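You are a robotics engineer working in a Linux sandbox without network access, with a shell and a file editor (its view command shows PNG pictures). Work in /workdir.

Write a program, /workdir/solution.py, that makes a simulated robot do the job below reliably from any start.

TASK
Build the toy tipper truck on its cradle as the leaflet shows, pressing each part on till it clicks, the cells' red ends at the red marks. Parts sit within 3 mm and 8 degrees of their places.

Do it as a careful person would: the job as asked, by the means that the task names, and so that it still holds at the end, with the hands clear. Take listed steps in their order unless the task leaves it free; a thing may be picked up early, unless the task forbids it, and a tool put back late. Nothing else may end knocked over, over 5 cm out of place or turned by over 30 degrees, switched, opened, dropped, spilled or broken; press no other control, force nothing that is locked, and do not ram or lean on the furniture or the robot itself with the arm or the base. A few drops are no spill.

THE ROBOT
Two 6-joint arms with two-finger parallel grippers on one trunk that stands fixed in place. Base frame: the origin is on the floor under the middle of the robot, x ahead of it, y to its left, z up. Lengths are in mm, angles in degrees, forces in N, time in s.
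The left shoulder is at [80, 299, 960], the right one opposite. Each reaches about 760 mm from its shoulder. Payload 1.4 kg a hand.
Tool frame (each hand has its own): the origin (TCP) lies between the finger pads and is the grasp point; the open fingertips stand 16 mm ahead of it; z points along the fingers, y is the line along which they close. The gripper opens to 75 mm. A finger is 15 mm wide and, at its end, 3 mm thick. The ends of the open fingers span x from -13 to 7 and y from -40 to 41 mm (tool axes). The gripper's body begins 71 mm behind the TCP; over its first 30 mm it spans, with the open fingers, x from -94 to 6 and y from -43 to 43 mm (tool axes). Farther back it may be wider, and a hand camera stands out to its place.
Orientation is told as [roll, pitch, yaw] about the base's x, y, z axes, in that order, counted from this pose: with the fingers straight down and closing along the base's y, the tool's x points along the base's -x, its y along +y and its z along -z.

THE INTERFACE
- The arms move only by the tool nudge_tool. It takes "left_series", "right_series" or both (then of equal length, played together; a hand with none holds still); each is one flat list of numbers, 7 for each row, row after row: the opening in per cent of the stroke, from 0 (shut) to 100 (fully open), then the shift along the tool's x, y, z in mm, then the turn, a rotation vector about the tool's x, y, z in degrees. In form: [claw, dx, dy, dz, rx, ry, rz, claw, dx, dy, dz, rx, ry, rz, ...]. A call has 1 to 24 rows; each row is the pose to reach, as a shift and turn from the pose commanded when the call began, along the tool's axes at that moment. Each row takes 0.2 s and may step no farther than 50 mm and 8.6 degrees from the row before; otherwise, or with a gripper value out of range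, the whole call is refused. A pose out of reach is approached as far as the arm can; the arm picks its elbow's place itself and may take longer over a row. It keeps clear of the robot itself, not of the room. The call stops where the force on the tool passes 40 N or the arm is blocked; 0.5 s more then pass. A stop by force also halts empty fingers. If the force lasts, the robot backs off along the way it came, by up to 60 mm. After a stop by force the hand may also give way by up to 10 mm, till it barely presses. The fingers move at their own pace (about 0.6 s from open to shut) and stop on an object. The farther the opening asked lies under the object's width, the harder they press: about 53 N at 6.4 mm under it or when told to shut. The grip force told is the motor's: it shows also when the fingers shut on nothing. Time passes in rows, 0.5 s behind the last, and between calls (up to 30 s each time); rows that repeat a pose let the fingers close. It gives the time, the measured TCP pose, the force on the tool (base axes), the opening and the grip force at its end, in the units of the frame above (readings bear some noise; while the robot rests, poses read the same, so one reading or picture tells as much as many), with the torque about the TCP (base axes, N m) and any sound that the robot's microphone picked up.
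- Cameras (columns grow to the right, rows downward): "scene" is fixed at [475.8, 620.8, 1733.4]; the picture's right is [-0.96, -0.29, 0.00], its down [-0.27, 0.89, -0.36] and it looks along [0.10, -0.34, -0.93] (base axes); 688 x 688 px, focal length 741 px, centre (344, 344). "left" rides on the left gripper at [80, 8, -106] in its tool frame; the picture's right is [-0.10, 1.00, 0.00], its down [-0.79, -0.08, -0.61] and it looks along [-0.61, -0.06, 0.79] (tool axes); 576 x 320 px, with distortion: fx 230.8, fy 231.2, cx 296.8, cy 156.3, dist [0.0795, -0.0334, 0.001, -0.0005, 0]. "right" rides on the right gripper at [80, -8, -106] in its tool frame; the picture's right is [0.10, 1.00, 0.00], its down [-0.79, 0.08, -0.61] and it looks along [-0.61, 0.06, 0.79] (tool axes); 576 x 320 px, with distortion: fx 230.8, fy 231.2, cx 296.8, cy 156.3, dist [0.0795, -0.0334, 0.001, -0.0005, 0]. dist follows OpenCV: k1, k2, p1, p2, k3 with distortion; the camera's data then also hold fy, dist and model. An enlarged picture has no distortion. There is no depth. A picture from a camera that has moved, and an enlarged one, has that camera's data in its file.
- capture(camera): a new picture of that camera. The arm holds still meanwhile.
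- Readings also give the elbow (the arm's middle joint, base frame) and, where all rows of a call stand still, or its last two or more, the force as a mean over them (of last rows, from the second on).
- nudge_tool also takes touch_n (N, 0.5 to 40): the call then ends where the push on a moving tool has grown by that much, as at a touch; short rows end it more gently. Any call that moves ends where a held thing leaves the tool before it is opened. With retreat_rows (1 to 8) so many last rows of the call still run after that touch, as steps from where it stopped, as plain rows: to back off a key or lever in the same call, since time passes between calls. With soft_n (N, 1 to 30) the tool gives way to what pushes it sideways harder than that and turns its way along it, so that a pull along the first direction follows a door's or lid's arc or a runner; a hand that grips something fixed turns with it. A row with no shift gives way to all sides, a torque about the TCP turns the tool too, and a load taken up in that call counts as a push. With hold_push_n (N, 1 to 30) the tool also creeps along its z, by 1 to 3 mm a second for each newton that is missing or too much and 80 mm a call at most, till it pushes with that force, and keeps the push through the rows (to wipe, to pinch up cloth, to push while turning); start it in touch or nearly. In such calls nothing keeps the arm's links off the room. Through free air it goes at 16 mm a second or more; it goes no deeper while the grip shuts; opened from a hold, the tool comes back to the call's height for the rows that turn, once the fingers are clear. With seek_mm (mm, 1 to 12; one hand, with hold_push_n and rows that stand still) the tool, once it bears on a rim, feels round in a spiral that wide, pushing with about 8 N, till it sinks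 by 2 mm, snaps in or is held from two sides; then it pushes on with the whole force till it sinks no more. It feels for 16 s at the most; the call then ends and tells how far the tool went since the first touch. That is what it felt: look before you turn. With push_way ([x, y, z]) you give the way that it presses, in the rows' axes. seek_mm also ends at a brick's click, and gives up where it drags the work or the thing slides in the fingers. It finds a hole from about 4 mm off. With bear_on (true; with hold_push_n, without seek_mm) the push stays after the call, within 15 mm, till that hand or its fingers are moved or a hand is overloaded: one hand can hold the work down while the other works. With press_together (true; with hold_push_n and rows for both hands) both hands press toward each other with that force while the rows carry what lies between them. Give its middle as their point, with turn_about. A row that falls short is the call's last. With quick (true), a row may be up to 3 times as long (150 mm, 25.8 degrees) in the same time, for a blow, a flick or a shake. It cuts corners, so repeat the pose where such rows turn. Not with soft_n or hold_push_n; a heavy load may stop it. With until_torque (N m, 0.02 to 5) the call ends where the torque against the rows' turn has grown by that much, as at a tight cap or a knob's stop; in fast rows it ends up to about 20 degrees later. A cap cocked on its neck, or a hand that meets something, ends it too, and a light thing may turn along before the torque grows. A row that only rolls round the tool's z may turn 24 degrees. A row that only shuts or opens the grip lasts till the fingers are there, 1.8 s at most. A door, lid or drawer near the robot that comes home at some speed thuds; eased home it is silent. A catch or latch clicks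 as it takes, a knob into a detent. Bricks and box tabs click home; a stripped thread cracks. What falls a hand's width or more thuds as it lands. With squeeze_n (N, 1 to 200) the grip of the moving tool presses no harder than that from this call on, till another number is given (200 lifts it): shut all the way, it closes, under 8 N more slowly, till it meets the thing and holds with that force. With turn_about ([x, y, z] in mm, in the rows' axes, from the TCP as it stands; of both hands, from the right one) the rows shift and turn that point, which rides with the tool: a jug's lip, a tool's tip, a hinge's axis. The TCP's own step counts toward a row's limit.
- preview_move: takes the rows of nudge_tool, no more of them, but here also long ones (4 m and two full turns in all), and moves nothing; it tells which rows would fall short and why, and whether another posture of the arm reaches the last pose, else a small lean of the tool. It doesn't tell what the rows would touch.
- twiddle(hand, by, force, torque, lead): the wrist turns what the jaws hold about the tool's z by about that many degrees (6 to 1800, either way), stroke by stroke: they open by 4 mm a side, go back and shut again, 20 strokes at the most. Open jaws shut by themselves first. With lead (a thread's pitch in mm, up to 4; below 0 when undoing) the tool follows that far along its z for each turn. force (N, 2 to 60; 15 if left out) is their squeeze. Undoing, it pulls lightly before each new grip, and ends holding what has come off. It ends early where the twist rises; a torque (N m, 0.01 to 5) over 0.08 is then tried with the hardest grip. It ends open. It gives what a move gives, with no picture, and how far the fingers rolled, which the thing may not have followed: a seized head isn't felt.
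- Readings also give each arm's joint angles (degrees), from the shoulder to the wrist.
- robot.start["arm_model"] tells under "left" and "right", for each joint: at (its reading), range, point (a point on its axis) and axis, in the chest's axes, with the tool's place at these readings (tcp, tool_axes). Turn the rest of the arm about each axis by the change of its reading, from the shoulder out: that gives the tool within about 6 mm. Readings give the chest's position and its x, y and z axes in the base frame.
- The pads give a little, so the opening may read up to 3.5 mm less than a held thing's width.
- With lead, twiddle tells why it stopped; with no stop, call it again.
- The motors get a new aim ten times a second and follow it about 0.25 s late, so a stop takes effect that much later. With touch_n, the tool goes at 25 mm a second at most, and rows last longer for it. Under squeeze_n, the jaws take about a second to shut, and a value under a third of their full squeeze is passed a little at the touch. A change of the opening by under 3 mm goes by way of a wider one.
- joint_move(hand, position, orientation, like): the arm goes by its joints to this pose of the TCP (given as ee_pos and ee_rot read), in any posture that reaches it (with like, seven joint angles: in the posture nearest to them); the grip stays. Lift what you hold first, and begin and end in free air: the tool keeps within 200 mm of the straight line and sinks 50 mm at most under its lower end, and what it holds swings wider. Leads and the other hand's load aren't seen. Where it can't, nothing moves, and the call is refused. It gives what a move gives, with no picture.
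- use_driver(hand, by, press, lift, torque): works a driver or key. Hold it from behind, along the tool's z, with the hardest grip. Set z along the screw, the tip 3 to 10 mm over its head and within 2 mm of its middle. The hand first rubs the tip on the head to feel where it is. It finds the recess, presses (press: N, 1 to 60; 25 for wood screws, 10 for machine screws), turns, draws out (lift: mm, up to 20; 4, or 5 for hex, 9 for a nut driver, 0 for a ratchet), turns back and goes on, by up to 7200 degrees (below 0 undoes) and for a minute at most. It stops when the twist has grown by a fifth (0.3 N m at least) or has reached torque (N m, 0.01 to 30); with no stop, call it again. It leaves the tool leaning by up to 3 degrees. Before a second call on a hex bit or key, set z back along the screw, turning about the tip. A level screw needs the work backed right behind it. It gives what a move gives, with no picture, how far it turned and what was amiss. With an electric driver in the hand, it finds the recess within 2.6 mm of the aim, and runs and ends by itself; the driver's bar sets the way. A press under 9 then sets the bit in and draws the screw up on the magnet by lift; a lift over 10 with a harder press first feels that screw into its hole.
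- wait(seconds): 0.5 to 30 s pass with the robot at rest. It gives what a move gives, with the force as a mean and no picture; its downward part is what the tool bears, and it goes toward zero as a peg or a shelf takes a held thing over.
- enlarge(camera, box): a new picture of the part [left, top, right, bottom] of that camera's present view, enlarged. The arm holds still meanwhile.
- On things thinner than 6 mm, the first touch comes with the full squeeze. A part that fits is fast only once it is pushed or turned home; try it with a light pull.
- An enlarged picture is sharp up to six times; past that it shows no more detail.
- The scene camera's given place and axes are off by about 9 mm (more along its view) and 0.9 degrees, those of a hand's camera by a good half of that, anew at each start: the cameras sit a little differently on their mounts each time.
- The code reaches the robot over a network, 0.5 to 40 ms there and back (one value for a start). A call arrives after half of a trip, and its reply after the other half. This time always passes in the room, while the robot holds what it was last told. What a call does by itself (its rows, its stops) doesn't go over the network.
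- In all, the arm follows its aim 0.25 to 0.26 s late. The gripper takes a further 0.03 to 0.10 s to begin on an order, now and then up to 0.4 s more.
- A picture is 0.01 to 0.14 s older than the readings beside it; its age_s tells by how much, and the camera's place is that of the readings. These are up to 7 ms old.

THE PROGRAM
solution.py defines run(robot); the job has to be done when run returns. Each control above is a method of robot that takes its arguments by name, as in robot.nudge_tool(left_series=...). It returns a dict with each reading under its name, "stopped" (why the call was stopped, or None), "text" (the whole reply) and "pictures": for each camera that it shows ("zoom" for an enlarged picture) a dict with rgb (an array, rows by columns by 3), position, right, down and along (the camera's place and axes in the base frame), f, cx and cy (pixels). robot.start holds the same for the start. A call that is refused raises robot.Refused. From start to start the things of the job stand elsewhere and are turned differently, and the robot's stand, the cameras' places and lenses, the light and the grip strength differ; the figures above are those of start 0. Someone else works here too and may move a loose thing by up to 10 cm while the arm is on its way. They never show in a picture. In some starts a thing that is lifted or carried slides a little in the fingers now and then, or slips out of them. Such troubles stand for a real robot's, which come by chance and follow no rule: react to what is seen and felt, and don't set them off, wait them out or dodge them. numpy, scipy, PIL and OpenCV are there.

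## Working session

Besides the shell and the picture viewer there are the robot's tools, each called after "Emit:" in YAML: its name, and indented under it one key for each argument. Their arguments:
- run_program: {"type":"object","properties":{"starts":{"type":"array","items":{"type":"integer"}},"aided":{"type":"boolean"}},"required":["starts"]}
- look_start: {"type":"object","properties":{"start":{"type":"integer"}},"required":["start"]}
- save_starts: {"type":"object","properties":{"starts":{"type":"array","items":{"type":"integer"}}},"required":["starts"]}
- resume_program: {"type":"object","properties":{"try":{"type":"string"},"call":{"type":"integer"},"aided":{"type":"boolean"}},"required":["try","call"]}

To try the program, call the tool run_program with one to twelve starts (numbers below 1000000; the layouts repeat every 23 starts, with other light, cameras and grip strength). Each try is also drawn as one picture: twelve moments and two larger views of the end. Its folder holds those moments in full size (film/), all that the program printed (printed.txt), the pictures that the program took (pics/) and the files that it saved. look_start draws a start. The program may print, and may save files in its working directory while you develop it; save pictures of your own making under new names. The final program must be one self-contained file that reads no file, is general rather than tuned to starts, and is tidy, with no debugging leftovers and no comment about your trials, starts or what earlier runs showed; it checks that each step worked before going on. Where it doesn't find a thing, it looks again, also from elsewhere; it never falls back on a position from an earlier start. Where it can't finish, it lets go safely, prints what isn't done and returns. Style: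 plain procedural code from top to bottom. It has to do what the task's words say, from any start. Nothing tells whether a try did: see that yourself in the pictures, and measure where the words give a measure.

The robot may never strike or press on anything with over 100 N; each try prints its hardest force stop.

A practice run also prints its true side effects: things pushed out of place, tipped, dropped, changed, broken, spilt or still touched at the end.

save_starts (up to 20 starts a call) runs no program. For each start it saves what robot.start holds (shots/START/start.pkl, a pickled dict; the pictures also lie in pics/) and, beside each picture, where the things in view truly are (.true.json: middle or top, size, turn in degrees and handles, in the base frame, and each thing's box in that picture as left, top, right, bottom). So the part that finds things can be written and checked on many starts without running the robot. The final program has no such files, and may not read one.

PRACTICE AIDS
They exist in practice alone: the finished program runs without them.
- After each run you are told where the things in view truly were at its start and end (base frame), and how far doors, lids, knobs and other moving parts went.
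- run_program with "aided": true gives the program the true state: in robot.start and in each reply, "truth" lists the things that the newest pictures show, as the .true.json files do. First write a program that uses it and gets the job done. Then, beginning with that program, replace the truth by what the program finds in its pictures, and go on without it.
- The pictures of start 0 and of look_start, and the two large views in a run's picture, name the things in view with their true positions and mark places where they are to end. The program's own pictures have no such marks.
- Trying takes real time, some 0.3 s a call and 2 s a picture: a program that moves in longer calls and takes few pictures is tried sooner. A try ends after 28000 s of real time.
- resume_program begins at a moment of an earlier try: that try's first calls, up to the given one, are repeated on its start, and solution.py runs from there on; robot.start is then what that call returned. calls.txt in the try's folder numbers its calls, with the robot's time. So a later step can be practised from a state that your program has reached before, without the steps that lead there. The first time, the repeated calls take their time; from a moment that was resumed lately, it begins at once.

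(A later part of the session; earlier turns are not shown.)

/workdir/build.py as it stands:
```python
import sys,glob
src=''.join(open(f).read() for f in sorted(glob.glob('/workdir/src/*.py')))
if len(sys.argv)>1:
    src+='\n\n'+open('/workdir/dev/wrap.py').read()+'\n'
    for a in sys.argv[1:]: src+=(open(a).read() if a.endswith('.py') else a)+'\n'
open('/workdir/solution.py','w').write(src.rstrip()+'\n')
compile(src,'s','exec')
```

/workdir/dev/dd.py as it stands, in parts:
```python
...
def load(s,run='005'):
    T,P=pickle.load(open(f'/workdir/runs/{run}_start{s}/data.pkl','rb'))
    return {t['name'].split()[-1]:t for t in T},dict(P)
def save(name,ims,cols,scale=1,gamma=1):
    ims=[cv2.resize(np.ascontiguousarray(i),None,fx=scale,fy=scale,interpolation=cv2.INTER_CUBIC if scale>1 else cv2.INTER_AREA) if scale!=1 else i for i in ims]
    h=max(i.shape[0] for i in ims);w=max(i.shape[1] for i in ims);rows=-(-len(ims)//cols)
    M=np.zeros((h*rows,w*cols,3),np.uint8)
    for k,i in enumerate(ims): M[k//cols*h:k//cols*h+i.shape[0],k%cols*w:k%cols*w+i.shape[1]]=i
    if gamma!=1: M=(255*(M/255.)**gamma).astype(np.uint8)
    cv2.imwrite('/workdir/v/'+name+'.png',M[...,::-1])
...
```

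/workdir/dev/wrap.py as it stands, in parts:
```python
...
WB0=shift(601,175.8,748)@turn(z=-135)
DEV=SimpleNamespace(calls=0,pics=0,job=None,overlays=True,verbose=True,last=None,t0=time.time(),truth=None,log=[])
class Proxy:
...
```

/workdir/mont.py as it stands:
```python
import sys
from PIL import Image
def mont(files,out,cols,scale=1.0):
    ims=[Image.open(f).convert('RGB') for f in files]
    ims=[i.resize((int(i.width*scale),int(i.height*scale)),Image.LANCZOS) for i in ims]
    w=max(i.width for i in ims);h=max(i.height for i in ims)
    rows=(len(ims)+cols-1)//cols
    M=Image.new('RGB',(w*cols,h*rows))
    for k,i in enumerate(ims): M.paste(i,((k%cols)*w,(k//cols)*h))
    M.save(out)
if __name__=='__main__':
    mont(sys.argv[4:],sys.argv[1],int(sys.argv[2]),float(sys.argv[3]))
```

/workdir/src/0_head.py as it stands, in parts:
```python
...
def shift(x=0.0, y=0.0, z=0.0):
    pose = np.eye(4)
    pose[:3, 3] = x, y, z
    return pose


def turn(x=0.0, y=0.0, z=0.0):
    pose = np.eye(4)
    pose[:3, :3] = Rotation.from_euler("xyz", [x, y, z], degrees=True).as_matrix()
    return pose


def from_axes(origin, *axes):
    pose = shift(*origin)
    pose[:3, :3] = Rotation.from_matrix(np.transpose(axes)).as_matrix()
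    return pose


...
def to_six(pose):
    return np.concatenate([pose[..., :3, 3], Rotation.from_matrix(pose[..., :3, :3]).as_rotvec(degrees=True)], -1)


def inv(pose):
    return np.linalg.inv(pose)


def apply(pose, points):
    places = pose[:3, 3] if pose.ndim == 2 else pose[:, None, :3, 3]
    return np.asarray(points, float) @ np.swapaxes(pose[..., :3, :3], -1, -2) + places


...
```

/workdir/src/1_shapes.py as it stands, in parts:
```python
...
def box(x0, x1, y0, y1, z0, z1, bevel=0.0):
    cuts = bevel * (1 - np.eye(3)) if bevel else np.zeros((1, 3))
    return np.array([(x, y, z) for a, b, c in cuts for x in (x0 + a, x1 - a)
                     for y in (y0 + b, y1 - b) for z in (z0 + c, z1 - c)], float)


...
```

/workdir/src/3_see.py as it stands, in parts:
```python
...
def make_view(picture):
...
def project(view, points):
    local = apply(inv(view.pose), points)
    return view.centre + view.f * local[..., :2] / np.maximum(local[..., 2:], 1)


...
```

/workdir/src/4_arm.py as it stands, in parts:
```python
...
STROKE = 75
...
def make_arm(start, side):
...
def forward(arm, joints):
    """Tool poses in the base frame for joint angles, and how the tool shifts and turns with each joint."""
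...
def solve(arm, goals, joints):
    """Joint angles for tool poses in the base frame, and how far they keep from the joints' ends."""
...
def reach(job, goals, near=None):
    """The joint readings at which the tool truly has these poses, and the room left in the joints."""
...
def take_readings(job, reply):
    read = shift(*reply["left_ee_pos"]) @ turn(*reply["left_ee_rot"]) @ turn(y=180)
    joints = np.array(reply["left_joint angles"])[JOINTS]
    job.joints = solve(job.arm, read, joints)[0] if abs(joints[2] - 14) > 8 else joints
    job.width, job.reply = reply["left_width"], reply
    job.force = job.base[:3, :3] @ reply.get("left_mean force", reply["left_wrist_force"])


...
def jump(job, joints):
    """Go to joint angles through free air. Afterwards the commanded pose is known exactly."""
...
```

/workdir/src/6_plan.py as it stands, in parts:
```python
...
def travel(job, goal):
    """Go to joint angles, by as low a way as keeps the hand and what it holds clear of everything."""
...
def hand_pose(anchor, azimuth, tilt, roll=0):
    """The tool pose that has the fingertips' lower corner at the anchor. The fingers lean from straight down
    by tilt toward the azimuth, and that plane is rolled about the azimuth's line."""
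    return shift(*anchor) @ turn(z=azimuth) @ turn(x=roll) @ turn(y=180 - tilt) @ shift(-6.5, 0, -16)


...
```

```bash
cd /workdir && python3 mont.py v/a.png 4 0.62 shots/{0,1,2,3,5,7,9,11,24,28,31,50}/pics/000_scene.png && cat dev/dd.py dev/d1.py && python3 - <<'E'
import json
for s in (0,1,2,3,5,7,9,11,23,24,28,31,50):
    c=json.load(open(f'/workdir/shots/{s}/pics/000_scene.json'));print(s,{k:v for k,v in c.items() if k in('position','along','f','right')})
E
```

```text
import pickle,numpy as np,cv2
def load(s,run='005'):
    T,P=pickle.load(open(f'/workdir/runs/{run}_start{s}/data.pkl','rb'))
    return {t['name'].split()[-1]:t for t in T},dict(P)
def save(name,ims,cols,scale=1,gamma=1):
    ims=[cv2.resize(np.ascontiguousarray(i),None,fx=scale,fy=scale,interpolation=cv2.INTER_CUBIC if scale>1 else cv2.INTER_AREA) if scale!=1 else i for i in ims]
    h=max(i.shape[0] for i in ims);w=max(i.shape[1] for i in ims);rows=-(-len(ims)//cols)
    M=np.zeros((h*rows,w*cols,3),np.uint8)
    for k,i in enumerate(ims): M[k//cols*h:k//cols*h+i.shape[0],k%cols*w:k%cols*w+i.shape[1]]=i
    if gamma!=1: M=(255*(M/255.)**gamma).astype(np.uint8)
    cv2.imwrite('/workdir/v/'+name+'.png',M[...,::-1])
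def Rz(a):
    a=np.radians(a);return np.array([[np.cos(a),-np.sin(a),0],[np.sin(a),np.cos(a),0],[0,0,1]])
def ortho(pic,cam,org,ax,ay,xr,yr,k,grid=10,gamma=1):
    R,t=cam
    xs=np.arange(xr[0],xr[1],1/k);ys=np.arange(yr[1],yr[0],-1/k)
    X,Y=np.meshgrid(xs,ys);P=np.array(org)+X[...,None]*ax+Y[...,None]*ay
    v=(P-t)@R
    im=cv2.remap(pic['rgb'],(v[...,0]/v[...,2]*pic['f']+pic['cx']-.5).astype('f4'),(v[...,1]/v[...,2]*pic['f']+pic['cy']-.5).astype('f4'),cv2.INTER_CUBIC)
    im=(255*(im/255.)**gamma).astype(np.uint8);o=im.copy()
    for x in range(int(np.ceil(xr[0]/grid))*grid,int(xr[1]),grid):
        i=int(round((x-xr[0])*k));cv2.line(o,(i,0),(i,im.shape[0]),(0,255,0),1);cv2.putText(im,str(x),(i-10,12),0,0.4,(255,255,0),1)
    for y in range(int(np.ceil(yr[0]/grid))*grid,int(yr[1]),grid):
        i=int(round((yr[1]-y)*k));cv2.line(o,(0,i),(im.shape[1],i),(0,255,0),1);cv2.putText(im,str(y),(0,i+4),0,0.4,(255,255,0),1)
    return cv2.addWeighted(im,0.8,o,0.2,0)
def overlay(view,items,gamma=0.7,scale=1,gap=3):
    import geo
    im=(255*(view['rgb']/255.)**gamma).astype(np.uint8)
    im=cv2.resize(im,None,fx=scale,fy=scale,interpolation=cv2.INTER_CUBIC)
    for form,pose in items:
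        p,a,_=geo.visible_edges(form,pose,view,gap)
        if not len(p): continue
        px,n=geo.image_edges(view,pose,p,a);m,ap=geo.nearest_edges(view,px,n)
        for q,ok in zip(px*scale,(abs(m)<1)&(ap<2.5)):
            x,y=int(q[0]),int(q[1]);im[y:y+1+(scale>1.2),x:x+1+(scale>1.2)]=(0,255,0) if ok else (255,0,255)
    return im
import sys,pickle,json,time,glob
exec(''.join(open(f'/workdir/src/{n}.py').read() for n in('0_head','1_shapes','2_parts','3_see')))
np.set_printoptions(suppress=True,precision=1,linewidth=250)
WB=shift(601,175.8,748)@turn(z=-135)
for s in eval(sys.argv[1]):
    if s<0: T,P=pickle.load(open(f'/workdir/runs/005_start{-s-1}/data.pkl','rb'));p=dict(P)['scene']
    else: p=pickle.load(open(f'/workdir/shots/{s}/start.pkl','rb'))['pictures']['scene'];T=json.load(open(f'/workdir/shots/{s}/pics/000_scene.true.json'))['things']
    t=time.time();v=make_view(p)
    g=np.mgrid[150:900:3,-400:900:3,748:749].reshape(3,-1).T*1.;g=g[length(g[:,:2]-[60,300])<800]
    c=detect(v,'cradle',g);W=c[0][1]
    if abs(wrap(heading(W)+135))>90:W=W@turn(z=180)
    v.pose=inv(W)@v.pose;g=apply(inv(W),g);g=g[g[:,1]<60];o=f"{s} cr {c[0][0]:.2f}/{c[1][0] if len(c)>1 else 0:.2f} {gap(W,WB)[[0,1,5]]}"
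    for n in list(KINDS)[1:]:
        k=dict(wheel=4,cell=2).get(n,1);r=detect(v,n,g,k);tr=[x for x in T if x['name'].endswith(n)]
        o+=f' |{n[:3]} '
        for sc,pose in r[:k]:
            cen=apply(pose,(KINDS[n].low+KINDS[n].high)/2)
            e=min([(length((apply(inv(WB),x['centre'])-cen)[:2]),abs(wrap(x['yaw']+135-heading(pose),KINDS[n].period))) for x in tr],default=(-1,0))
            o+=f"{sc:.2f}"+(f"!{e[0]:.0f},{e[1]:.0f}" if e[0]>8 or e[1]>6 or e[0]<0 else '')+' '
        o+=f"/{r[k][0]:.2f}" if len(r)>k else ''
    print(o,f'{time.time()-t:.0f}s',flush=True)
0 {'position': [475.8, 620.8, 1733.4], 'right': [-0.9568, -0.2907, 0.0], 'along': [0.1046, -0.3442, -0.9331], 'f': 741.0}
1 {'position': [554.4, 599.4, 1718.4], 'right': [-0.9948, 0.1014, 0.0], 'along': [-0.0398, -0.39, -0.9199], 'f': 738.2}
2 {'position': [303.7, 476.8, 1852.5], 'right': [-0.6977, -0.7164, 0.0], 'along': [0.1861, -0.1813, -0.9657], 'f': 894.4}
3 {'position': [512.3, 607.6, 1726.7], 'right': [-0.9993, -0.0383, 0.0], 'along': [0.0151, -0.3941, -0.919], 'f': 767.9}
5 {'position': [484.7, 595.7, 1692.8], 'right': [-0.9662, -0.2577, 0.0], 'along': [0.0962, -0.3605, -0.9278], 'f': 737.5}
7 {'position': [440.3, 462.2, 1746.9], 'right': [-0.8382, -0.5454, 0.0], 'along': [0.1346, -0.2068, -0.9691], 'f': 567.5}
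9 {'position': [377.9, 485.7, 1797.4], 'right': [-0.8691, -0.4947, 0.0], 'along': [0.1157, -0.2032, -0.9723], 'f': 712.0}
11 {'position': [599.2, 734.9, 1699.4], 'right': [-0.9973, 0.073, 0.0], 'along': [-0.0382, -0.5214, -0.8525], 'f': 825.1}
23 {'position': [452.8, 487.6, 1783.6], 'right': [-0.9425, -0.3343, 0.0], 'along': [0.0792, -0.2232, -0.9716], 'f': 698.2}
24 {'position': [415.2, 497.9, 1760.7], 'right': [-0.9358, -0.3524, 0.0], 'along': [0.0902, -0.2395, -0.9667], 'f': 697.2}
28 {'position': [586.2, 822.3, 1536.8], 'right': [-0.9977, 0.0673, 0.0], 'along': [-0.046, -0.6811, -0.7308], 'f': 876.1}
31 {'position': [254.4, 442.2, 1858.4], 'right': [-0.5976, -0.8018, 0.0], 'along': [0.2451, -0.1827, -0.9521], 'f': 913.7}
50 {'position': [460.7, 523.3, 1759.1], 'right': [-0.9496, -0.3136, 0.0], 'along': [0.0898, -0.2718, -0.9582], 'f': 628.9}
```

View /workdir/v/a.png

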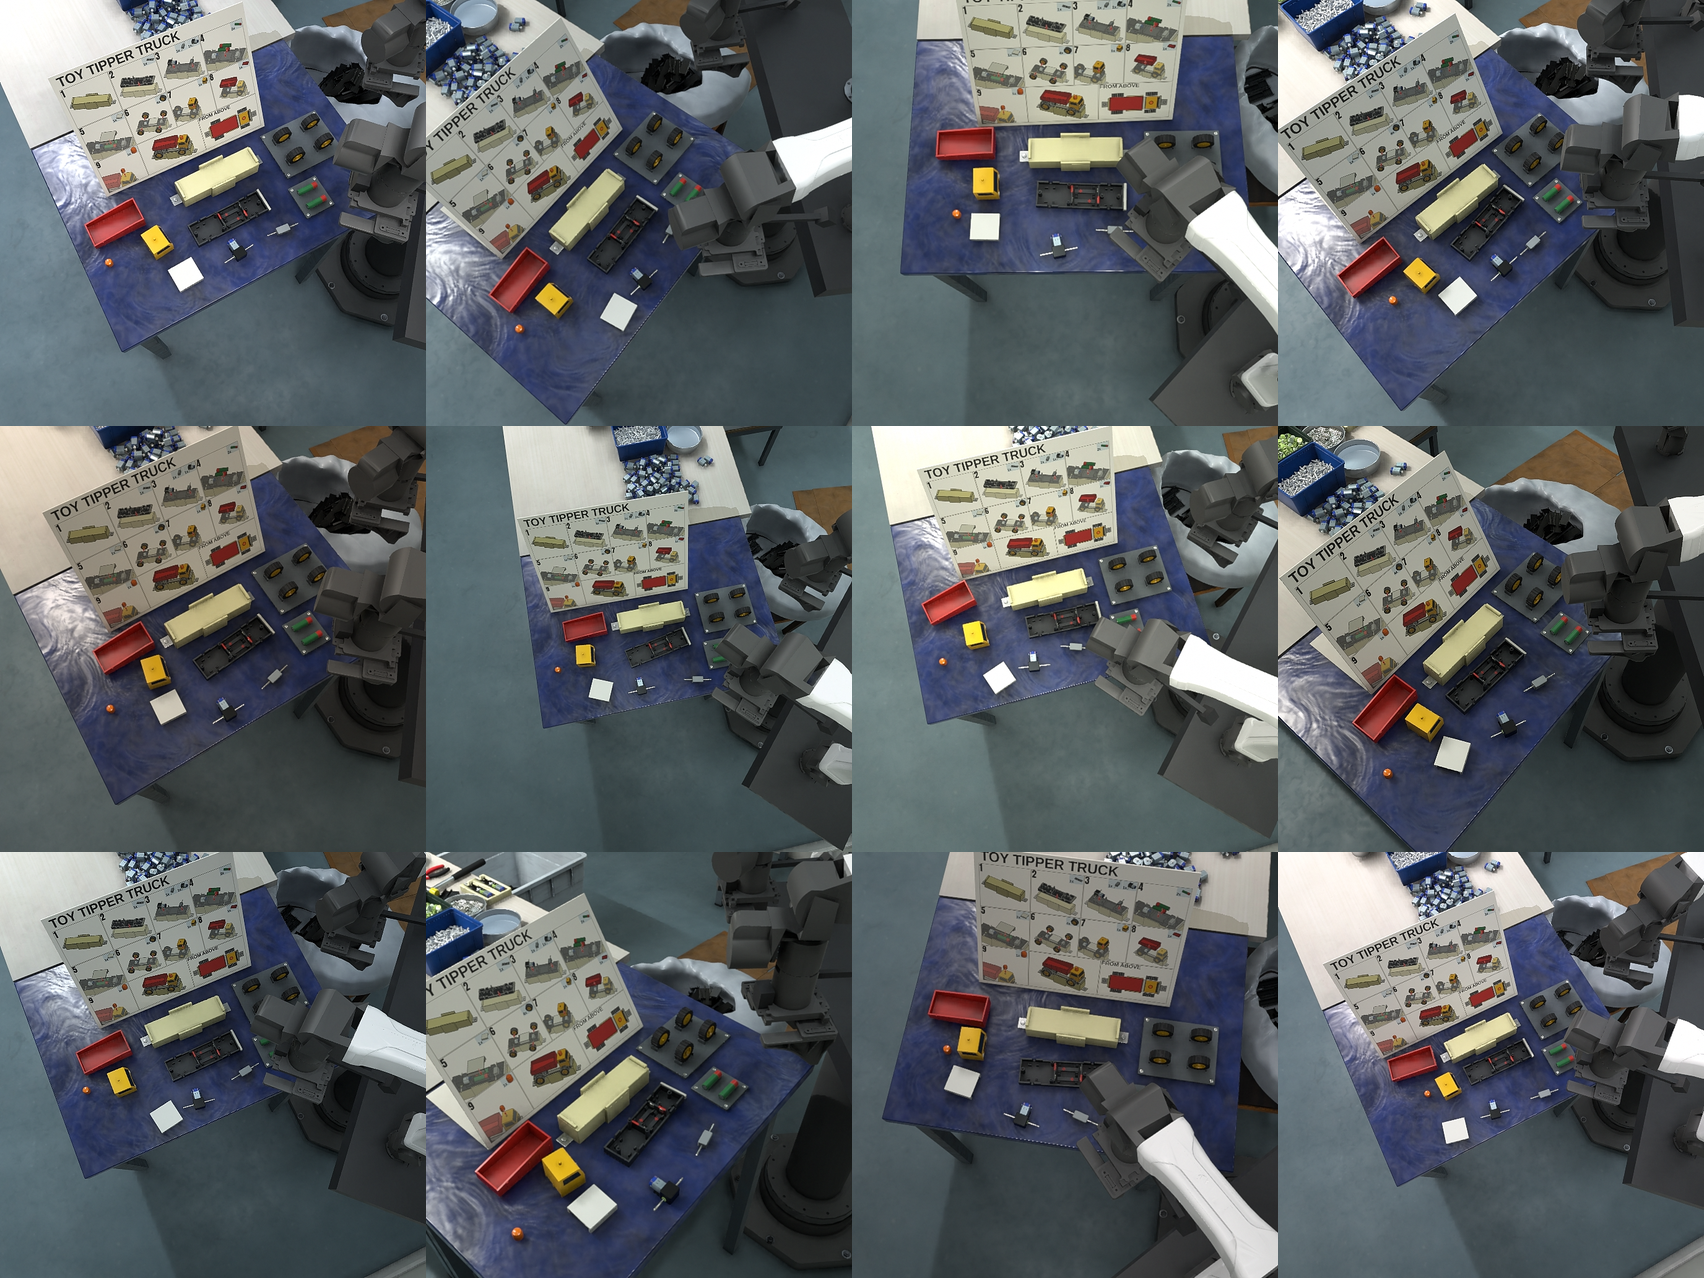

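```bash
cd /workdir && cat > dev/r.py <<'E'
def run(robot):
    DEV.verbose=False;DEV.overlays=False
    robot=Proxy(robot);arm=make_arm(robot.start,'left')
    job=SimpleNamespace(robot=robot,arm=arm,base=inv(WB0),errors=np.zeros(18),opening=STROKE,held=None,in_hand=None,things=[],clicked=False)
    take_readings(job,robot.start);job.command=job.joints
    lens=robot.start['pictures']['left'];job.eye=inv(forward(arm,job.joints)[0])@from_axes(*(lens[k] for k in("position","right","down","along")))
    r=robot.start;R=shift(*r['right_ee_pos'])@turn(*r['right_ee_rot'])@turn(y=180);d=to_six(inv(R)@shift(260,-250,1020)@turn(y=180))
    robot.nudge_tool(right_series=[float(x) for k in range(1,8) for x in [100,*d*k/7]])
    jump(job,solve(arm,shift(150,520,1000)@turn(z=60)@turn(y=180),job.joints)[0])
    o=robot.capture(camera='scene');D=dict(truth=o['truth'],scene=o['pictures']['scene'],start={k:v for k,v in robot.start.items()},eye=job.eye)
    c=D['scene'];v=make_view(c);px=project(v,apply(WB0,box(-360,330,-270,70,0,50)))
    lo,hi=px.min(0).clip(0,688),px.max(0).clip(0,688)
    D['all']=robot.enlarge(camera='scene',box=[int(x) for x in(*lo,*hi)])['pictures']['zoom']
    q,room=reach(job,hand_pose((20,-30,160),110,22));travel(job,q);D['q']=job.joints
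    D['hand']=robot.enlarge(camera='left',box=[0,0,576,320])['pictures']['zoom']
    print(room,job.joints,D['all']['rgb'].shape,D['all']['f'],D['hand']['rgb'].shape)
    pickle.dump(D,open('data.pkl','wb'))
E
python3 build.py dev/x1.py dev/r.py
```

```text
(no output)
```

Emit:
run_program:
  starts: [0,1,2,3,4,5,6,7,8,9,10,11]
  aided: true

```text
start 0: the program ran to its end; ended at 12 s after 8 calls; force stops 0; side effects: none; picture: runs/029_start0/film.png
truly, at the start (base frame, mm): truck chassis middle [546.0, 263.0, 765.0], turned -135.0 degrees; drive gearbox middle [512.0, 330.0, 759.0], turned -40.0 degrees; front axle middle [423.0, 254.0, 755.0], turned -51.0 degrees; truck wheel middle [439.0, 73.0, 776.0], turned -135.0 degrees; truck wheel middle [382.0, 17.0, 776.0], turned -135.0 degrees; truck wheel middle [482.0, 30.0, 776.0], turned -135.0 degrees; truck wheel middle [425.0, -26.0, 776.0], turned -135.0 degrees; pen cell middle [365.0, 169.0, 761.0], turned -135.0 degrees; pen cell middle [393.0, 142.0, 761.0], turned -135.0 degrees; battery cover middle [600.0, 417.0, 758.0], turned -133.0 degrees; truck cab middle [681.0, 368.0, 776.0], turned -128.0 degrees; roof beacon middle [770.0, 439.0, 756.0], turned -136.0 degrees; tipper bed middle [786.0, 354.0, 769.0], turned -135.0 degrees
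truly, at the end (base frame, mm): truck chassis middle [546.0, 263.0, 765.0], turned -135.0 degrees; drive gearbox middle [512.0, 330.0, 759.0], turned -40.0 degrees; front axle middle [423.0, 254.0, 755.0], turned -51.0 degrees; truck wheel middle [439.0, 73.0, 776.0], turned -135.0 degrees; truck wheel middle [382.0, 17.0, 776.0], turned -135.0 degrees; truck wheel middle [482.0, 30.0, 776.0], turned -135.0 degrees; truck wheel middle [425.0, -26.0, 776.0], turned -135.0 degrees; pen cell middle [365.0, 169.0, 761.0], turned -135.0 degrees; pen cell middle [393.0, 142.0, 761.0], turned -135.0 degrees; battery cover middle [600.0, 417.0, 758.0], turned -133.0 degrees; truck cab middle [681.0, 368.0, 776.0], turned -128.0 degrees; roof beacon middle [770.0, 439.0, 756.0], turned -136.0 degrees; tipper bed middle [786.0, 354.0, 769.0], turned -135.0 degrees; truck leaflet middle [748.0, 79.0, 881.0], turned -136.0 degrees; toy motor middle [788.0, -67.0, 758.0], turned -151.0 degrees; toy motor middle [770.0, -107.0, 790.0], turned -166.0 degrees
24.64943156294602 [ 12.6  49.8  46.3  61.9  85.2 -11.7] (688, 688, 3) 899.1 (320, 576, 3)

start 1: the program ran to its end; ended at 11 s after 8 calls; force stops 0; side effects: none; picture: runs/029_start1/film.png
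truly, at the start (base frame, mm): truck chassis middle [530.0, 240.0, 765.0], turned -133.0 degrees; drive gearbox middle [504.0, 343.0, 759.0], turned -53.0 degrees; front axle middle [421.0, 239.0, 755.0], turned -37.0 degrees; truck wheel middle [439.0, 73.0, 776.0], turned -135.0 degrees; truck wheel middle [382.0, 17.0, 776.0], turned -135.0 degrees; truck wheel middle [482.0, 30.0, 776.0], turned -135.0 degrees; truck wheel middle [425.0, -26.0, 776.0], turned -135.0 degrees; pen cell middle [361.0, 164.0, 761.0], turned -135.0 degrees; pen cell middle [393.0, 142.0, 761.0], turned -135.0 degrees; battery cover middle [556.0, 410.0, 758.0], turned -126.0 degrees; truck cab middle [684.0, 372.0, 776.0], turned -135.0 degrees; roof beacon middle [760.0, 420.0, 756.0], turned -170.0 degrees; tipper bed middle [755.0, 322.0, 769.0], turned -133.0 degrees
truly, at the end (base frame, mm): truck chassis middle [530.0, 240.0, 765.0], turned -133.0 degrees; drive gearbox middle [504.0, 343.0, 759.0], turned -53.0 degrees; front axle middle [421.0, 239.0, 755.0], turned -37.0 degrees; truck wheel middle [439.0, 73.0, 776.0], turned -135.0 degrees; truck wheel middle [382.0, 17.0, 776.0], turned -135.0 degrees; truck wheel middle [482.0, 30.0, 776.0], turned -135.0 degrees; truck wheel middle [425.0, -26.0, 776.0], turned -135.0 degrees; pen cell middle [361.0, 164.0, 761.0], turned -135.0 degrees; pen cell middle [393.0, 142.0, 761.0], turned -135.0 degrees; battery cover middle [556.0, 410.0, 758.0], turned -126.0 degrees; truck cab middle [684.0, 372.0, 776.0], turned -135.0 degrees; roof beacon middle [760.0, 420.0, 756.0], turned -170.0 degrees; tipper bed middle [755.0, 322.0, 769.0], turned -133.0 degrees; truck leaflet middle [718.0, 49.0, 881.0], turned -134.0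 degrees; toy motor middle [788.0, -66.0, 758.0], turned -151.0 degrees; toy motor middle [771.0, -107.0, 790.0], turned -166.0 degrees
24.340609436703872 [ 12.6  49.7  46.9  61.7  85.2 -11.7] (688, 688, 3) 940.5 (320, 576, 3)

start 2: the program ran to its end; ended at 11 s after 8 calls; force stops 0; side effects: none; picture: runs/029_start2/film.png
truly, at the start (base frame, mm): truck chassis middle [528.0, 233.0, 765.0], turned -138.0 degrees; drive gearbox middle [488.0, 343.0, 759.0], turned -34.0 degrees; front axle middle [428.0, 238.0, 755.0], turned -48.0 degrees; truck wheel middle [439.0, 73.0, 776.0], turned -135.0 degrees; truck wheel middle [382.0, 17.0, 776.0], turned -135.0 degrees; truck wheel middle [482.0, 30.0, 776.0], turned -135.0 degrees; truck wheel middle [425.0, -26.0, 776.0], turned -135.0 degrees; pen cell middle [365.0, 169.0, 761.0], turned -135.0 degrees; pen cell middle [393.0, 142.0, 761.0], turned -135.0 degrees; battery cover middle [621.0, 419.0, 758.0], turned -137.0 degrees; truck cab middle [683.0, 355.0, 776.0], turned -133.0 degrees; roof beacon middle [686.0, 442.0, 756.0], turned -161.0 degrees; tipper bed middle [781.0, 325.0, 769.0], turned -135.0 degrees
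truly, at the end (base frame, mm): truck chassis middle [528.0, 233.0, 765.0], turned -138.0 degrees; drive gearbox middle [488.0, 343.0, 759.0], turned -34.0 degrees; front axle middle [428.0, 238.0, 755.0], turned -48.0 degrees; truck wheel middle [439.0, 73.0, 776.0], turned -135.0 degrees; truck wheel middle [382.0, 17.0, 776.0], turned -135.0 degrees; truck wheel middle [482.0, 30.0, 776.0], turned -135.0 degrees; truck wheel middle [425.0, -26.0, 776.0], turned -135.0 degrees; pen cell middle [365.0, 169.0, 761.0], turned -135.0 degrees; pen cell middle [393.0, 142.0, 761.0], turned -135.0 degrees; battery cover middle [621.0, 419.0, 758.0], turned -137.0 degrees; truck cab middle [683.0, 355.0, 776.0], turned -133.0 degrees; roof beacon middle [686.0, 442.0, 756.0], turned -161.0 degrees; tipper bed middle [781.0, 325.0, 769.0], turned -135.0 degrees; truck leaflet middle [723.0, 58.0, 881.0], turned -133.0 degrees; toy motor middle [788.0, -67.0, 758.0], turned -151.0 degrees; toy motor middle [770.0, -107.0, 790.0], turned -166.0 degrees
24.68525342089803 [ 12.6  49.6  46.8  61.8  85.2 -11.7] (688, 688, 3) 1053.6 (320, 576, 3)

start 3: the program ran to its end; ended at 12 s after 8 calls; force stops 0; side effects: none; picture: runs/029_start3/film.png
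truly, at the start (base frame, mm): truck chassis middle [533.0, 218.0, 765.0], turned -127.0 degrees; drive gearbox middle [502.0, 314.0, 759.0], turned -44.0 degrees; front axle middle [433.0, 262.0, 755.0], turned -44.0 degrees; truck wheel middle [439.0, 73.0, 776.0], turned -135.0 degrees; truck wheel middle [382.0, 17.0, 776.0], turned -135.0 degrees; truck wheel middle [482.0, 30.0, 776.0], turned -135.0 degrees; truck wheel middle [425.0, -26.0, 776.0], turned -135.0 degrees; pen cell middle [365.0, 169.0, 761.0], turned -135.0 degrees; pen cell middle [393.0, 142.0, 761.0], turned -135.0 degrees; battery cover middle [586.0, 386.0, 758.0], turned -135.0 degrees; truck cab middle [662.0, 348.0, 776.0], turned -130.0 degrees; roof beacon middle [718.0, 400.0, 756.0], turned -116.0 degrees; tipper bed middle [773.0, 337.0, 769.0], turned -137.0 degrees
truly, at the end (base frame, mm): truck chassis middle [533.0, 218.0, 765.0], turned -127.0 degrees; drive gearbox middle [502.0, 314.0, 759.0], turned -44.0 degrees; front axle middle [433.0, 262.0, 755.0], turned -44.0 degrees; truck wheel middle [439.0, 73.0, 776.0], turned -135.0 degrees; truck wheel middle [382.0, 17.0, 776.0], turned -135.0 degrees; truck wheel middle [482.0, 30.0, 776.0], turned -135.0 degrees; truck wheel middle [425.0, -26.0, 776.0], turned -135.0 degrees; pen cell middle [365.0, 169.0, 761.0], turned -135.0 degrees; pen cell middle [393.0, 142.0, 761.0], turned -135.0 degrees; battery cover middle [586.0, 386.0, 758.0], turned -135.0 degrees; truck cab middle [662.0, 348.0, 776.0], turned -130.0 degrees; roof beacon middle [718.0, 400.0, 756.0], turned -116.0 degrees; tipper bed middle [773.0, 337.0, 769.0], turned -137.0 degrees; truck leaflet middle [725.0, 65.0, 881.0], turned -135.0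 degrees; toy motor middle [788.0, -67.0, 758.0], turned -151.0 degrees; toy motor middle [770.0, -107.0, 790.0], turned -166.0 degrees
24.60345064970641 [ 12.5  50.2  45.4  62.2  85.2 -11.6] (688, 688, 3) 922.0 (320, 576, 3)

start 4: the program ran to its end; ended at 11 s after 8 calls; force stops 0; side effects: none; picture: runs/029_start4/film.png
truly, at the start (base frame, mm): truck chassis middle [536.0, 224.0, 765.0], turned -136.0 degrees; drive gearbox middle [508.0, 350.0, 759.0], turned -57.0 degrees; front axle middle [394.0, 270.0, 755.0], turned -53.0 degrees; truck wheel middle [439.0, 73.0, 776.0], turned -135.0 degrees; truck wheel middle [382.0, 17.0, 776.0], turned -135.0 degrees; truck wheel middle [482.0, 30.0, 776.0], turned -135.0 degrees; truck wheel middle [425.0, -26.0, 776.0], turned -135.0 degrees; pen cell middle [365.0, 169.0, 761.0], turned -135.0 degrees; pen cell middle [393.0, 142.0, 761.0], turned -135.0 degrees; battery cover middle [584.0, 433.0, 758.0], turned -148.0 degrees; truck cab middle [638.0, 331.0, 776.0], turned -133.0 degrees; roof beacon middle [687.0, 364.0, 756.0], turned -105.0 degrees; tipper bed middle [751.0, 303.0, 769.0], turned -145.0 degrees
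truly, at the end (base frame, mm): truck chassis middle [536.0, 224.0, 765.0], turned -136.0 degrees; drive gearbox middle [508.0, 350.0, 759.0], turned -57.0 degrees; front axle middle [394.0, 270.0, 755.0], turned -53.0 degrees; truck wheel middle [439.0, 73.0, 776.0], turned -135.0 degrees; truck wheel middle [382.0, 17.0, 776.0], turned -135.0 degrees; truck wheel middle [482.0, 30.0, 776.0], turned -135.0 degrees; truck wheel middle [425.0, -26.0, 776.0], turned -135.0 degrees; pen cell middle [365.0, 169.0, 761.0], turned -135.0 degrees; pen cell middle [393.0, 142.0, 761.0], turned -135.0 degrees; battery cover middle [584.0, 433.0, 758.0], turned -148.0 degrees; truck cab middle [638.0, 331.0, 776.0], turned -133.0 degrees; roof beacon middle [687.0, 364.0, 756.0], turned -105.0 degrees; tipper bed middle [751.0, 303.0, 769.0], turned -145.0 degrees; truck leaflet middle [760.0, 94.0, 881.0], turned -135.0 degrees; toy motor middle [788.0, -66.0, 758.0], turned -151.0 degrees; toy motor middle [771.0, -107.0, 790.0], turned -166.0 degrees
24.584326975472734 [ 12.6  49.9  46.1  62.   85.1 -11.8] (688, 688, 3) 925.1 (320, 576, 3)

start 5: the program ran to its end; ended at 11 s after 8 calls; force stops 0; side effects: none; picture: runs/029_start5/film.png
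truly, at the start (base frame, mm): truck chassis middle [529.0, 231.0, 765.0], turned -129.0 degrees; drive gearbox middle [513.0, 370.0, 759.0], turned -44.0 degrees; front axle middle [428.0, 276.0, 755.0], turned -33.0 degrees; truck wheel middle [439.0, 73.0, 776.0], turned -135.0 degrees; truck wheel middle [382.0, 17.0, 776.0], turned -135.0 degrees; truck wheel middle [482.0, 30.0, 776.0], turned -135.0 degrees; truck wheel middle [425.0, -26.0, 776.0], turned -135.0 degrees; pen cell middle [365.0, 169.0, 761.0], turned -135.0 degrees; pen cell middle [393.0, 142.0, 761.0], turned -135.0 degrees; battery cover middle [630.0, 397.0, 758.0], turned -138.0 degrees; truck cab middle [675.0, 333.0, 776.0], turned -147.0 degrees; roof beacon middle [748.0, 430.0, 756.0], turned -171.0 degrees; tipper bed middle [760.0, 298.0, 769.0], turned -134.0 degrees
truly, at the end (base frame, mm): truck chassis middle [529.0, 231.0, 765.0], turned -129.0 degrees; drive gearbox middle [513.0, 370.0, 759.0], turned -44.0 degrees; front axle middle [428.0, 276.0, 755.0], turned -33.0 degrees; truck wheel middle [439.0, 73.0, 776.0], turned -135.0 degrees; truck wheel middle [382.0, 17.0, 776.0], turned -135.0 degrees; truck wheel middle [482.0, 30.0, 776.0], turned -135.0 degrees; truck wheel middle [425.0, -26.0, 776.0], turned -135.0 degrees; pen cell middle [365.0, 169.0, 761.0], turned -135.0 degrees; pen cell middle [393.0, 142.0, 761.0], turned -135.0 degrees; battery cover middle [630.0, 397.0, 758.0], turned -138.0 degrees; truck cab middle [675.0, 333.0, 776.0], turned -147.0 degrees; roof beacon middle [748.0, 430.0, 756.0], turned -171.0 degrees; tipper bed middle [760.0, 298.0, 769.0], turned -134.0 degrees; truck leaflet middle [729.0, 49.0, 881.0], turned -135.0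 degrees; toy motor middle [788.0, -67.0, 758.0], turned -151.0 degrees; toy motor middle [770.0, -107.0, 790.0], turned -166.0 degrees
24.579063297543804 [ 12.6  50.2  45.3  62.3  85.2 -11.6] (688, 688, 3) 860.0 (320, 576, 3)

start 6: the program ran to its end; ended at 11 s after 8 calls; force stops 0; side effects: none; picture: runs/029_start6/film.png
truly, at the start (base frame, mm): truck chassis middle [530.0, 243.0, 765.0], turned -131.0 degrees; drive gearbox middle [512.0, 375.0, 759.0], turned -45.0 degrees; front axle middle [462.0, 280.0, 755.0], turned -53.0 degrees; truck wheel middle [439.0, 73.0, 776.0], turned -135.0 degrees; truck wheel middle [382.0, 17.0, 776.0], turned -135.0 degrees; truck wheel middle [482.0, 30.0, 776.0], turned -135.0 degrees; truck wheel middle [425.0, -26.0, 776.0], turned -135.0 degrees; pen cell middle [365.0, 169.0, 761.0], turned -135.0 degrees; pen cell middle [393.0, 142.0, 761.0], turned -135.0 degrees; battery cover middle [620.0, 428.0, 758.0], turned -134.0 degrees; truck cab middle [684.0, 371.0, 776.0], turned -135.0 degrees; roof beacon middle [745.0, 457.0, 756.0], turned -105.0 degrees; tipper bed middle [786.0, 348.0, 769.0], turned -139.0 degrees
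truly, at the end (base frame, mm): truck chassis middle [530.0, 243.0, 765.0], turned -131.0 degrees; drive gearbox middle [512.0, 375.0, 759.0], turned -45.0 degrees; front axle middle [462.0, 280.0, 755.0], turned -53.0 degrees; truck wheel middle [439.0, 73.0, 776.0], turned -135.0 degrees; truck wheel middle [382.0, 17.0, 776.0], turned -135.0 degrees; truck wheel middle [482.0, 30.0, 776.0], turned -135.0 degrees; truck wheel middle [425.0, -26.0, 776.0], turned -135.0 degrees; pen cell middle [365.0, 169.0, 761.0], turned -135.0 degrees; pen cell middle [393.0, 142.0, 761.0], turned -135.0 degrees; battery cover middle [620.0, 428.0, 758.0], turned -134.0 degrees; truck cab middle [684.0, 371.0, 776.0], turned -135.0 degrees; roof beacon middle [745.0, 457.0, 756.0], turned -105.0 degrees; tipper bed middle [786.0, 348.0, 769.0], turned -139.0 degrees; truck leaflet middle [707.0, 31.0, 881.0], turned -135.0 degrees; toy motor middle [788.0, -67.0, 758.0], turned -151.0 degrees; toy motor middle [770.0, -107.0, 790.0], turned -166.0 degrees
24.668254953777478 [ 12.5  49.4  46.6  61.7  85.2 -11.6] (688, 688, 3) 1366.1 (320, 576, 3)

start 7: the program ran to its end; ended at 11 s after 8 calls; force stops 0; side effects: none; picture: runs/029_start7/film.png
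truly, at the start (base frame, mm): truck chassis middle [536.0, 240.0, 765.0], turned -124.0 degrees; drive gearbox middle [516.0, 360.0, 759.0], turned -44.0 degrees; front axle middle [391.0, 256.0, 755.0], turned -57.0 degrees; truck wheel middle [439.0, 73.0, 776.0], turned -135.0 degrees; truck wheel middle [382.0, 17.0, 776.0], turned -135.0 degrees; truck wheel middle [482.0, 30.0, 776.0], turned -135.0 degrees; truck wheel middle [425.0, -26.0, 776.0], turned -135.0 degrees; pen cell middle [365.0, 169.0, 761.0], turned -135.0 degrees; pen cell middle [384.0, 133.0, 761.0], turned -135.0 degrees; battery cover middle [602.0, 432.0, 758.0], turned -159.0 degrees; truck cab middle [692.0, 377.0, 776.0], turned -142.0 degrees; roof beacon middle [740.0, 452.0, 756.0], turned -157.0 degrees; tipper bed middle [745.0, 309.0, 769.0], turned -134.0 degrees
truly, at the end (base frame, mm): truck chassis middle [536.0, 240.0, 765.0], turned -124.0 degrees; drive gearbox middle [516.0, 360.0, 759.0], turned -44.0 degrees; front axle middle [391.0, 256.0, 755.0], turned -57.0 degrees; truck wheel middle [439.0, 73.0, 776.0], turned -135.0 degrees; truck wheel middle [382.0, 17.0, 776.0], turned -135.0 degrees; truck wheel middle [482.0, 30.0, 776.0], turned -135.0 degrees; truck wheel middle [425.0, -26.0, 776.0], turned -135.0 degrees; pen cell middle [365.0, 169.0, 761.0], turned -135.0 degrees; pen cell middle [384.0, 133.0, 761.0], turned -135.0 degrees; battery cover middle [602.0, 432.0, 758.0], turned -159.0 degrees; truck cab middle [692.0, 377.0, 776.0], turned -142.0 degrees; roof beacon middle [740.0, 452.0, 756.0], turned -157.0 degrees; tipper bed middle [745.0, 309.0, 769.0], turned -134.0 degrees; truck leaflet middle [777.0, 109.0, 881.0], turned -136.0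 degrees; toy motor middle [788.0, -67.0, 758.0], turned -151.0 degrees; toy motor middle [770.0, -107.0, 790.0], turned -166.0 degrees
24.6724142202742 [ 12.5  50.   46.1  61.8  85.2 -11.6] (688, 688, 3) 897.6 (320, 576, 3)

start 8: the program ran to its end; ended at 11 s after 8 calls; force stops 0; side effects: none; picture: runs/029_start8/film.png
truly, at the start (base frame, mm): truck chassis middle [532.0, 250.0, 765.0], turned -130.0 degrees; drive gearbox middle [511.0, 369.0, 759.0], turned -57.0 degrees; front axle middle [438.0, 278.0, 755.0], turned -61.0 degrees; truck wheel middle [439.0, 73.0, 776.0], turned -135.0 degrees; truck wheel middle [382.0, 17.0, 776.0], turned -135.0 degrees; truck wheel middle [482.0, 30.0, 776.0], turned -135.0 degrees; truck wheel middle [425.0, -26.0, 776.0], turned -135.0 degrees; pen cell middle [365.0, 169.0, 761.0], turned -135.0 degrees; pen cell middle [393.0, 142.0, 761.0], turned -135.0 degrees; battery cover middle [641.0, 431.0, 758.0], turned -145.0 degrees; truck cab middle [694.0, 369.0, 776.0], turned -133.0 degrees; roof beacon middle [722.0, 418.0, 756.0], turned -144.0 degrees; tipper bed middle [781.0, 346.0, 769.0], turned -137.0 degrees
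truly, at the end (base frame, mm): truck chassis middle [532.0, 250.0, 765.0], turned -130.0 degrees; drive gearbox middle [511.0, 369.0, 759.0], turned -57.0 degrees; front axle middle [438.0, 278.0, 755.0], turned -61.0 degrees; truck wheel middle [439.0, 73.0, 776.0], turned -135.0 degrees; truck wheel middle [382.0, 17.0, 776.0], turned -135.0 degrees; truck wheel middle [482.0, 30.0, 776.0], turned -135.0 degrees; truck wheel middle [425.0, -26.0, 776.0], turned -135.0 degrees; pen cell middle [365.0, 169.0, 761.0], turned -135.0 degrees; pen cell middle [393.0, 142.0, 761.0], turned -135.0 degrees; battery cover middle [641.0, 431.0, 758.0], turned -145.0 degrees; truck cab middle [694.0, 369.0, 776.0], turned -133.0 degrees; roof beacon middle [722.0, 418.0, 756.0], turned -144.0 degrees; tipper bed middle [781.0, 346.0, 769.0], turned -137.0 degrees; truck leaflet middle [736.0, 59.0, 881.0], turned -135.0 degrees; toy motor middle [788.0, -67.0, 758.0], turned -151.0 degrees; toy motor middle [770.0, -107.0, 790.0], turned -166.0 degrees
24.70208316921081 [ 12.8  49.3  47.2  61.   85.4 -11.4] (688, 688, 3) 975.0 (320, 576, 3)

start 9: the program ran to its end; ended at 11 s after 8 calls; force stops 0; side effects: none; picture: runs/029_start9/film.png
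truly, at the start (base frame, mm): truck chassis middle [527.0, 223.0, 765.0], turned -137.0 degrees; drive gearbox middle [537.0, 350.0, 759.0], turned -53.0 degrees; front axle middle [466.0, 267.0, 755.0], turned -64.0 degrees; truck wheel middle [439.0, 73.0, 776.0], turned -135.0 degrees; truck wheel middle [382.0, 17.0, 776.0], turned -135.0 degrees; truck wheel middle [482.0, 30.0, 776.0], turned -135.0 degrees; truck wheel middle [425.0, -26.0, 776.0], turned -135.0 degrees; pen cell middle [365.0, 169.0, 761.0], turned -135.0 degrees; pen cell middle [393.0, 142.0, 761.0], turned -135.0 degrees; battery cover middle [586.0, 426.0, 758.0], turned -115.0 degrees; truck cab middle [689.0, 367.0, 776.0], turned -136.0 degrees; roof beacon middle [728.0, 463.0, 756.0], turned -125.0 degrees; tipper bed middle [793.0, 332.0, 769.0], turned -122.0 degrees
truly, at the end (base frame, mm): truck chassis middle [527.0, 223.0, 765.0], turned -137.0 degrees; drive gearbox middle [537.0, 350.0, 759.0], turned -53.0 degrees; front axle middle [466.0, 267.0, 755.0], turned -64.0 degrees; truck wheel middle [439.0, 73.0, 776.0], turned -135.0 degrees; truck wheel middle [382.0, 17.0, 776.0], turned -135.0 degrees; truck wheel middle [482.0, 30.0, 776.0], turned -135.0 degrees; truck wheel middle [425.0, -26.0, 776.0], turned -135.0 degrees; pen cell middle [365.0, 169.0, 761.0], turned -135.0 degrees; pen cell middle [393.0, 142.0, 761.0], turned -135.0 degrees; battery cover middle [586.0, 426.0, 758.0], turned -115.0 degrees; truck cab middle [689.0, 367.0, 776.0], turned -136.0 degrees; roof beacon middle [728.0, 463.0, 756.0], turned -125.0 degrees; tipper bed middle [793.0, 332.0, 769.0], turned -122.0 degrees; truck leaflet middle [729.0, 49.0, 881.0], turned -135.0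 degrees; toy motor middle [788.0, -66.0, 758.0], turned -151.0 degrees; toy motor middle [771.0, -107.0, 790.0], turned -166.0 degrees
24.376644723416604 [ 12.8  49.5  46.7  61.8  85.3 -11.3] (688, 688, 3) 945.7 (320, 576, 3)

start 10: the program ran to its end; ended at 11 s after 8 calls; force stops 0; side effects: none; picture: runs/029_start10/film.png
truly, at the start (base frame, mm): truck chassis middle [547.0, 250.0, 765.0], turned -134.0 degrees; drive gearbox middle [493.0, 334.0, 759.0], turned -35.0 degrees; front axle middle [412.0, 257.0, 755.0], turned -60.0 degrees; truck wheel middle [439.0, 73.0, 776.0], turned -135.0 degrees; truck wheel middle [382.0, 17.0, 776.0], turned -135.0 degrees; truck wheel middle [482.0, 30.0, 776.0], turned -135.0 degrees; truck wheel middle [425.0, -26.0, 776.0], turned -135.0 degrees; pen cell middle [365.0, 169.0, 761.0], turned -135.0 degrees; pen cell middle [393.0, 142.0, 761.0], turned -135.0 degrees; battery cover middle [630.0, 446.0, 758.0], turned -140.0 degrees; truck cab middle [674.0, 365.0, 776.0], turned -138.0 degrees; roof beacon middle [738.0, 422.0, 756.0], turned -107.0 degrees; tipper bed middle [759.0, 314.0, 769.0], turned -141.0 degrees
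truly, at the end (base frame, mm): truck chassis middle [547.0, 250.0, 765.0], turned -134.0 degrees; drive gearbox middle [493.0, 334.0, 759.0], turned -35.0 degrees; front axle middle [412.0, 257.0, 755.0], turned -60.0 degrees; truck wheel middle [439.0, 73.0, 776.0], turned -135.0 degrees; truck wheel middle [382.0, 17.0, 776.0], turned -135.0 degrees; truck wheel middle [482.0, 30.0, 776.0], turned -135.0 degrees; truck wheel middle [425.0, -26.0, 776.0], turned -135.0 degrees; pen cell middle [365.0, 169.0, 761.0], turned -135.0 degrees; pen cell middle [393.0, 142.0, 761.0], turned -135.0 degrees; battery cover middle [630.0, 446.0, 758.0], turned -140.0 degrees; truck cab middle [674.0, 365.0, 776.0], turned -138.0 degrees; roof beacon middle [738.0, 422.0, 756.0], turned -107.0 degrees; tipper bed middle [759.0, 314.0, 769.0], turned -141.0 degrees; truck leaflet middle [715.0, 50.0, 881.0], turned -137.0 degrees; toy motor middle [788.0, -67.0, 758.0], turned -151.0 degrees; toy motor middle [770.0, -107.0, 790.0], turned -166.0 degrees
24.57594343319858 [ 12.7  49.8  46.1  62.1  85.3 -11.5] (688, 688, 3) 950.8 (320, 576, 3)

start 11: the program ran to its end; ended at 11 s after 8 calls; force stops 0; side effects: none; picture: runs/029_start11/film.png
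truly, at the start (base frame, mm): truck chassis middle [559.0, 248.0, 765.0], turned -137.0 degrees; drive gearbox middle [529.0, 358.0, 759.0], turned -68.0 degrees; front axle middle [452.0, 273.0, 755.0], turned -62.0 degrees; truck wheel middle [439.0, 73.0, 776.0], turned -135.0 degrees; truck wheel middle [382.0, 17.0, 776.0], turned -135.0 degrees; truck wheel middle [482.0, 30.0, 776.0], turned -135.0 degrees; truck wheel middle [425.0, -26.0, 776.0], turned -135.0 degrees; pen cell middle [365.0, 169.0, 761.0], turned -135.0 degrees; pen cell middle [393.0, 142.0, 761.0], turned -135.0 degrees; battery cover middle [635.0, 415.0, 758.0], turned -110.0 degrees; truck cab middle [686.0, 348.0, 776.0], turned -127.0 degrees; roof beacon middle [758.0, 440.0, 756.0], turned -139.0 degrees; tipper bed middle [763.0, 314.0, 769.0], turned -132.0 degrees
truly, at the end (base frame, mm): truck chassis middle [559.0, 248.0, 765.0], turned -137.0 degrees; drive gearbox middle [529.0, 358.0, 759.0], turned -68.0 degrees; front axle middle [452.0, 273.0, 755.0], turned -62.0 degrees; truck wheel middle [439.0, 73.0, 776.0], turned -135.0 degrees; truck wheel middle [382.0, 17.0, 776.0], turned -135.0 degrees; truck wheel middle [482.0, 30.0, 776.0], turned -135.0 degrees; truck wheel middle [425.0, -26.0, 776.0], turned -135.0 degrees; pen cell middle [365.0, 169.0, 761.0], turned -135.0 degrees; pen cell middle [393.0, 142.0, 761.0], turned -135.0 degrees; battery cover middle [635.0, 415.0, 758.0], turned -110.0 degrees; truck cab middle [686.0, 348.0, 776.0], turned -127.0 degrees; roof beacon middle [758.0, 440.0, 756.0], turned -139.0 degrees; tipper bed middle [763.0, 314.0, 769.0], turned -132.0 degrees; truck leaflet middle [720.0, 54.0, 881.0], turned -133.0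 degrees; toy motor middle [788.0, -67.0, 758.0], turned -151.0 degrees; toy motor middle [770.0, -107.0, 790.0], turned -166.0 degrees
24.5298425615293 [ 12.6  49.8  46.4  61.3  85.1 -11.6] (688, 688, 3) 989.0 (320, 576, 3)
```

```bash
cd /workdir && cat > /tmp/a.py <<'E'
import sys;sys.path.insert(0,'/workdir/dev')
from dd import *
D=[pickle.load(open(f'/workdir/runs/029_start{s}/data.pkl','rb')) for s in (2,5,6,9)]
ims=[np.vstack([d['all']['rgb'],np.pad(d['hand']['rgb'],((0,0),(0,112),(0,0)))]) for d in D]
save('a',ims,4,0.7)
E
python3 /tmp/a.py
```

```text
(no output)
```

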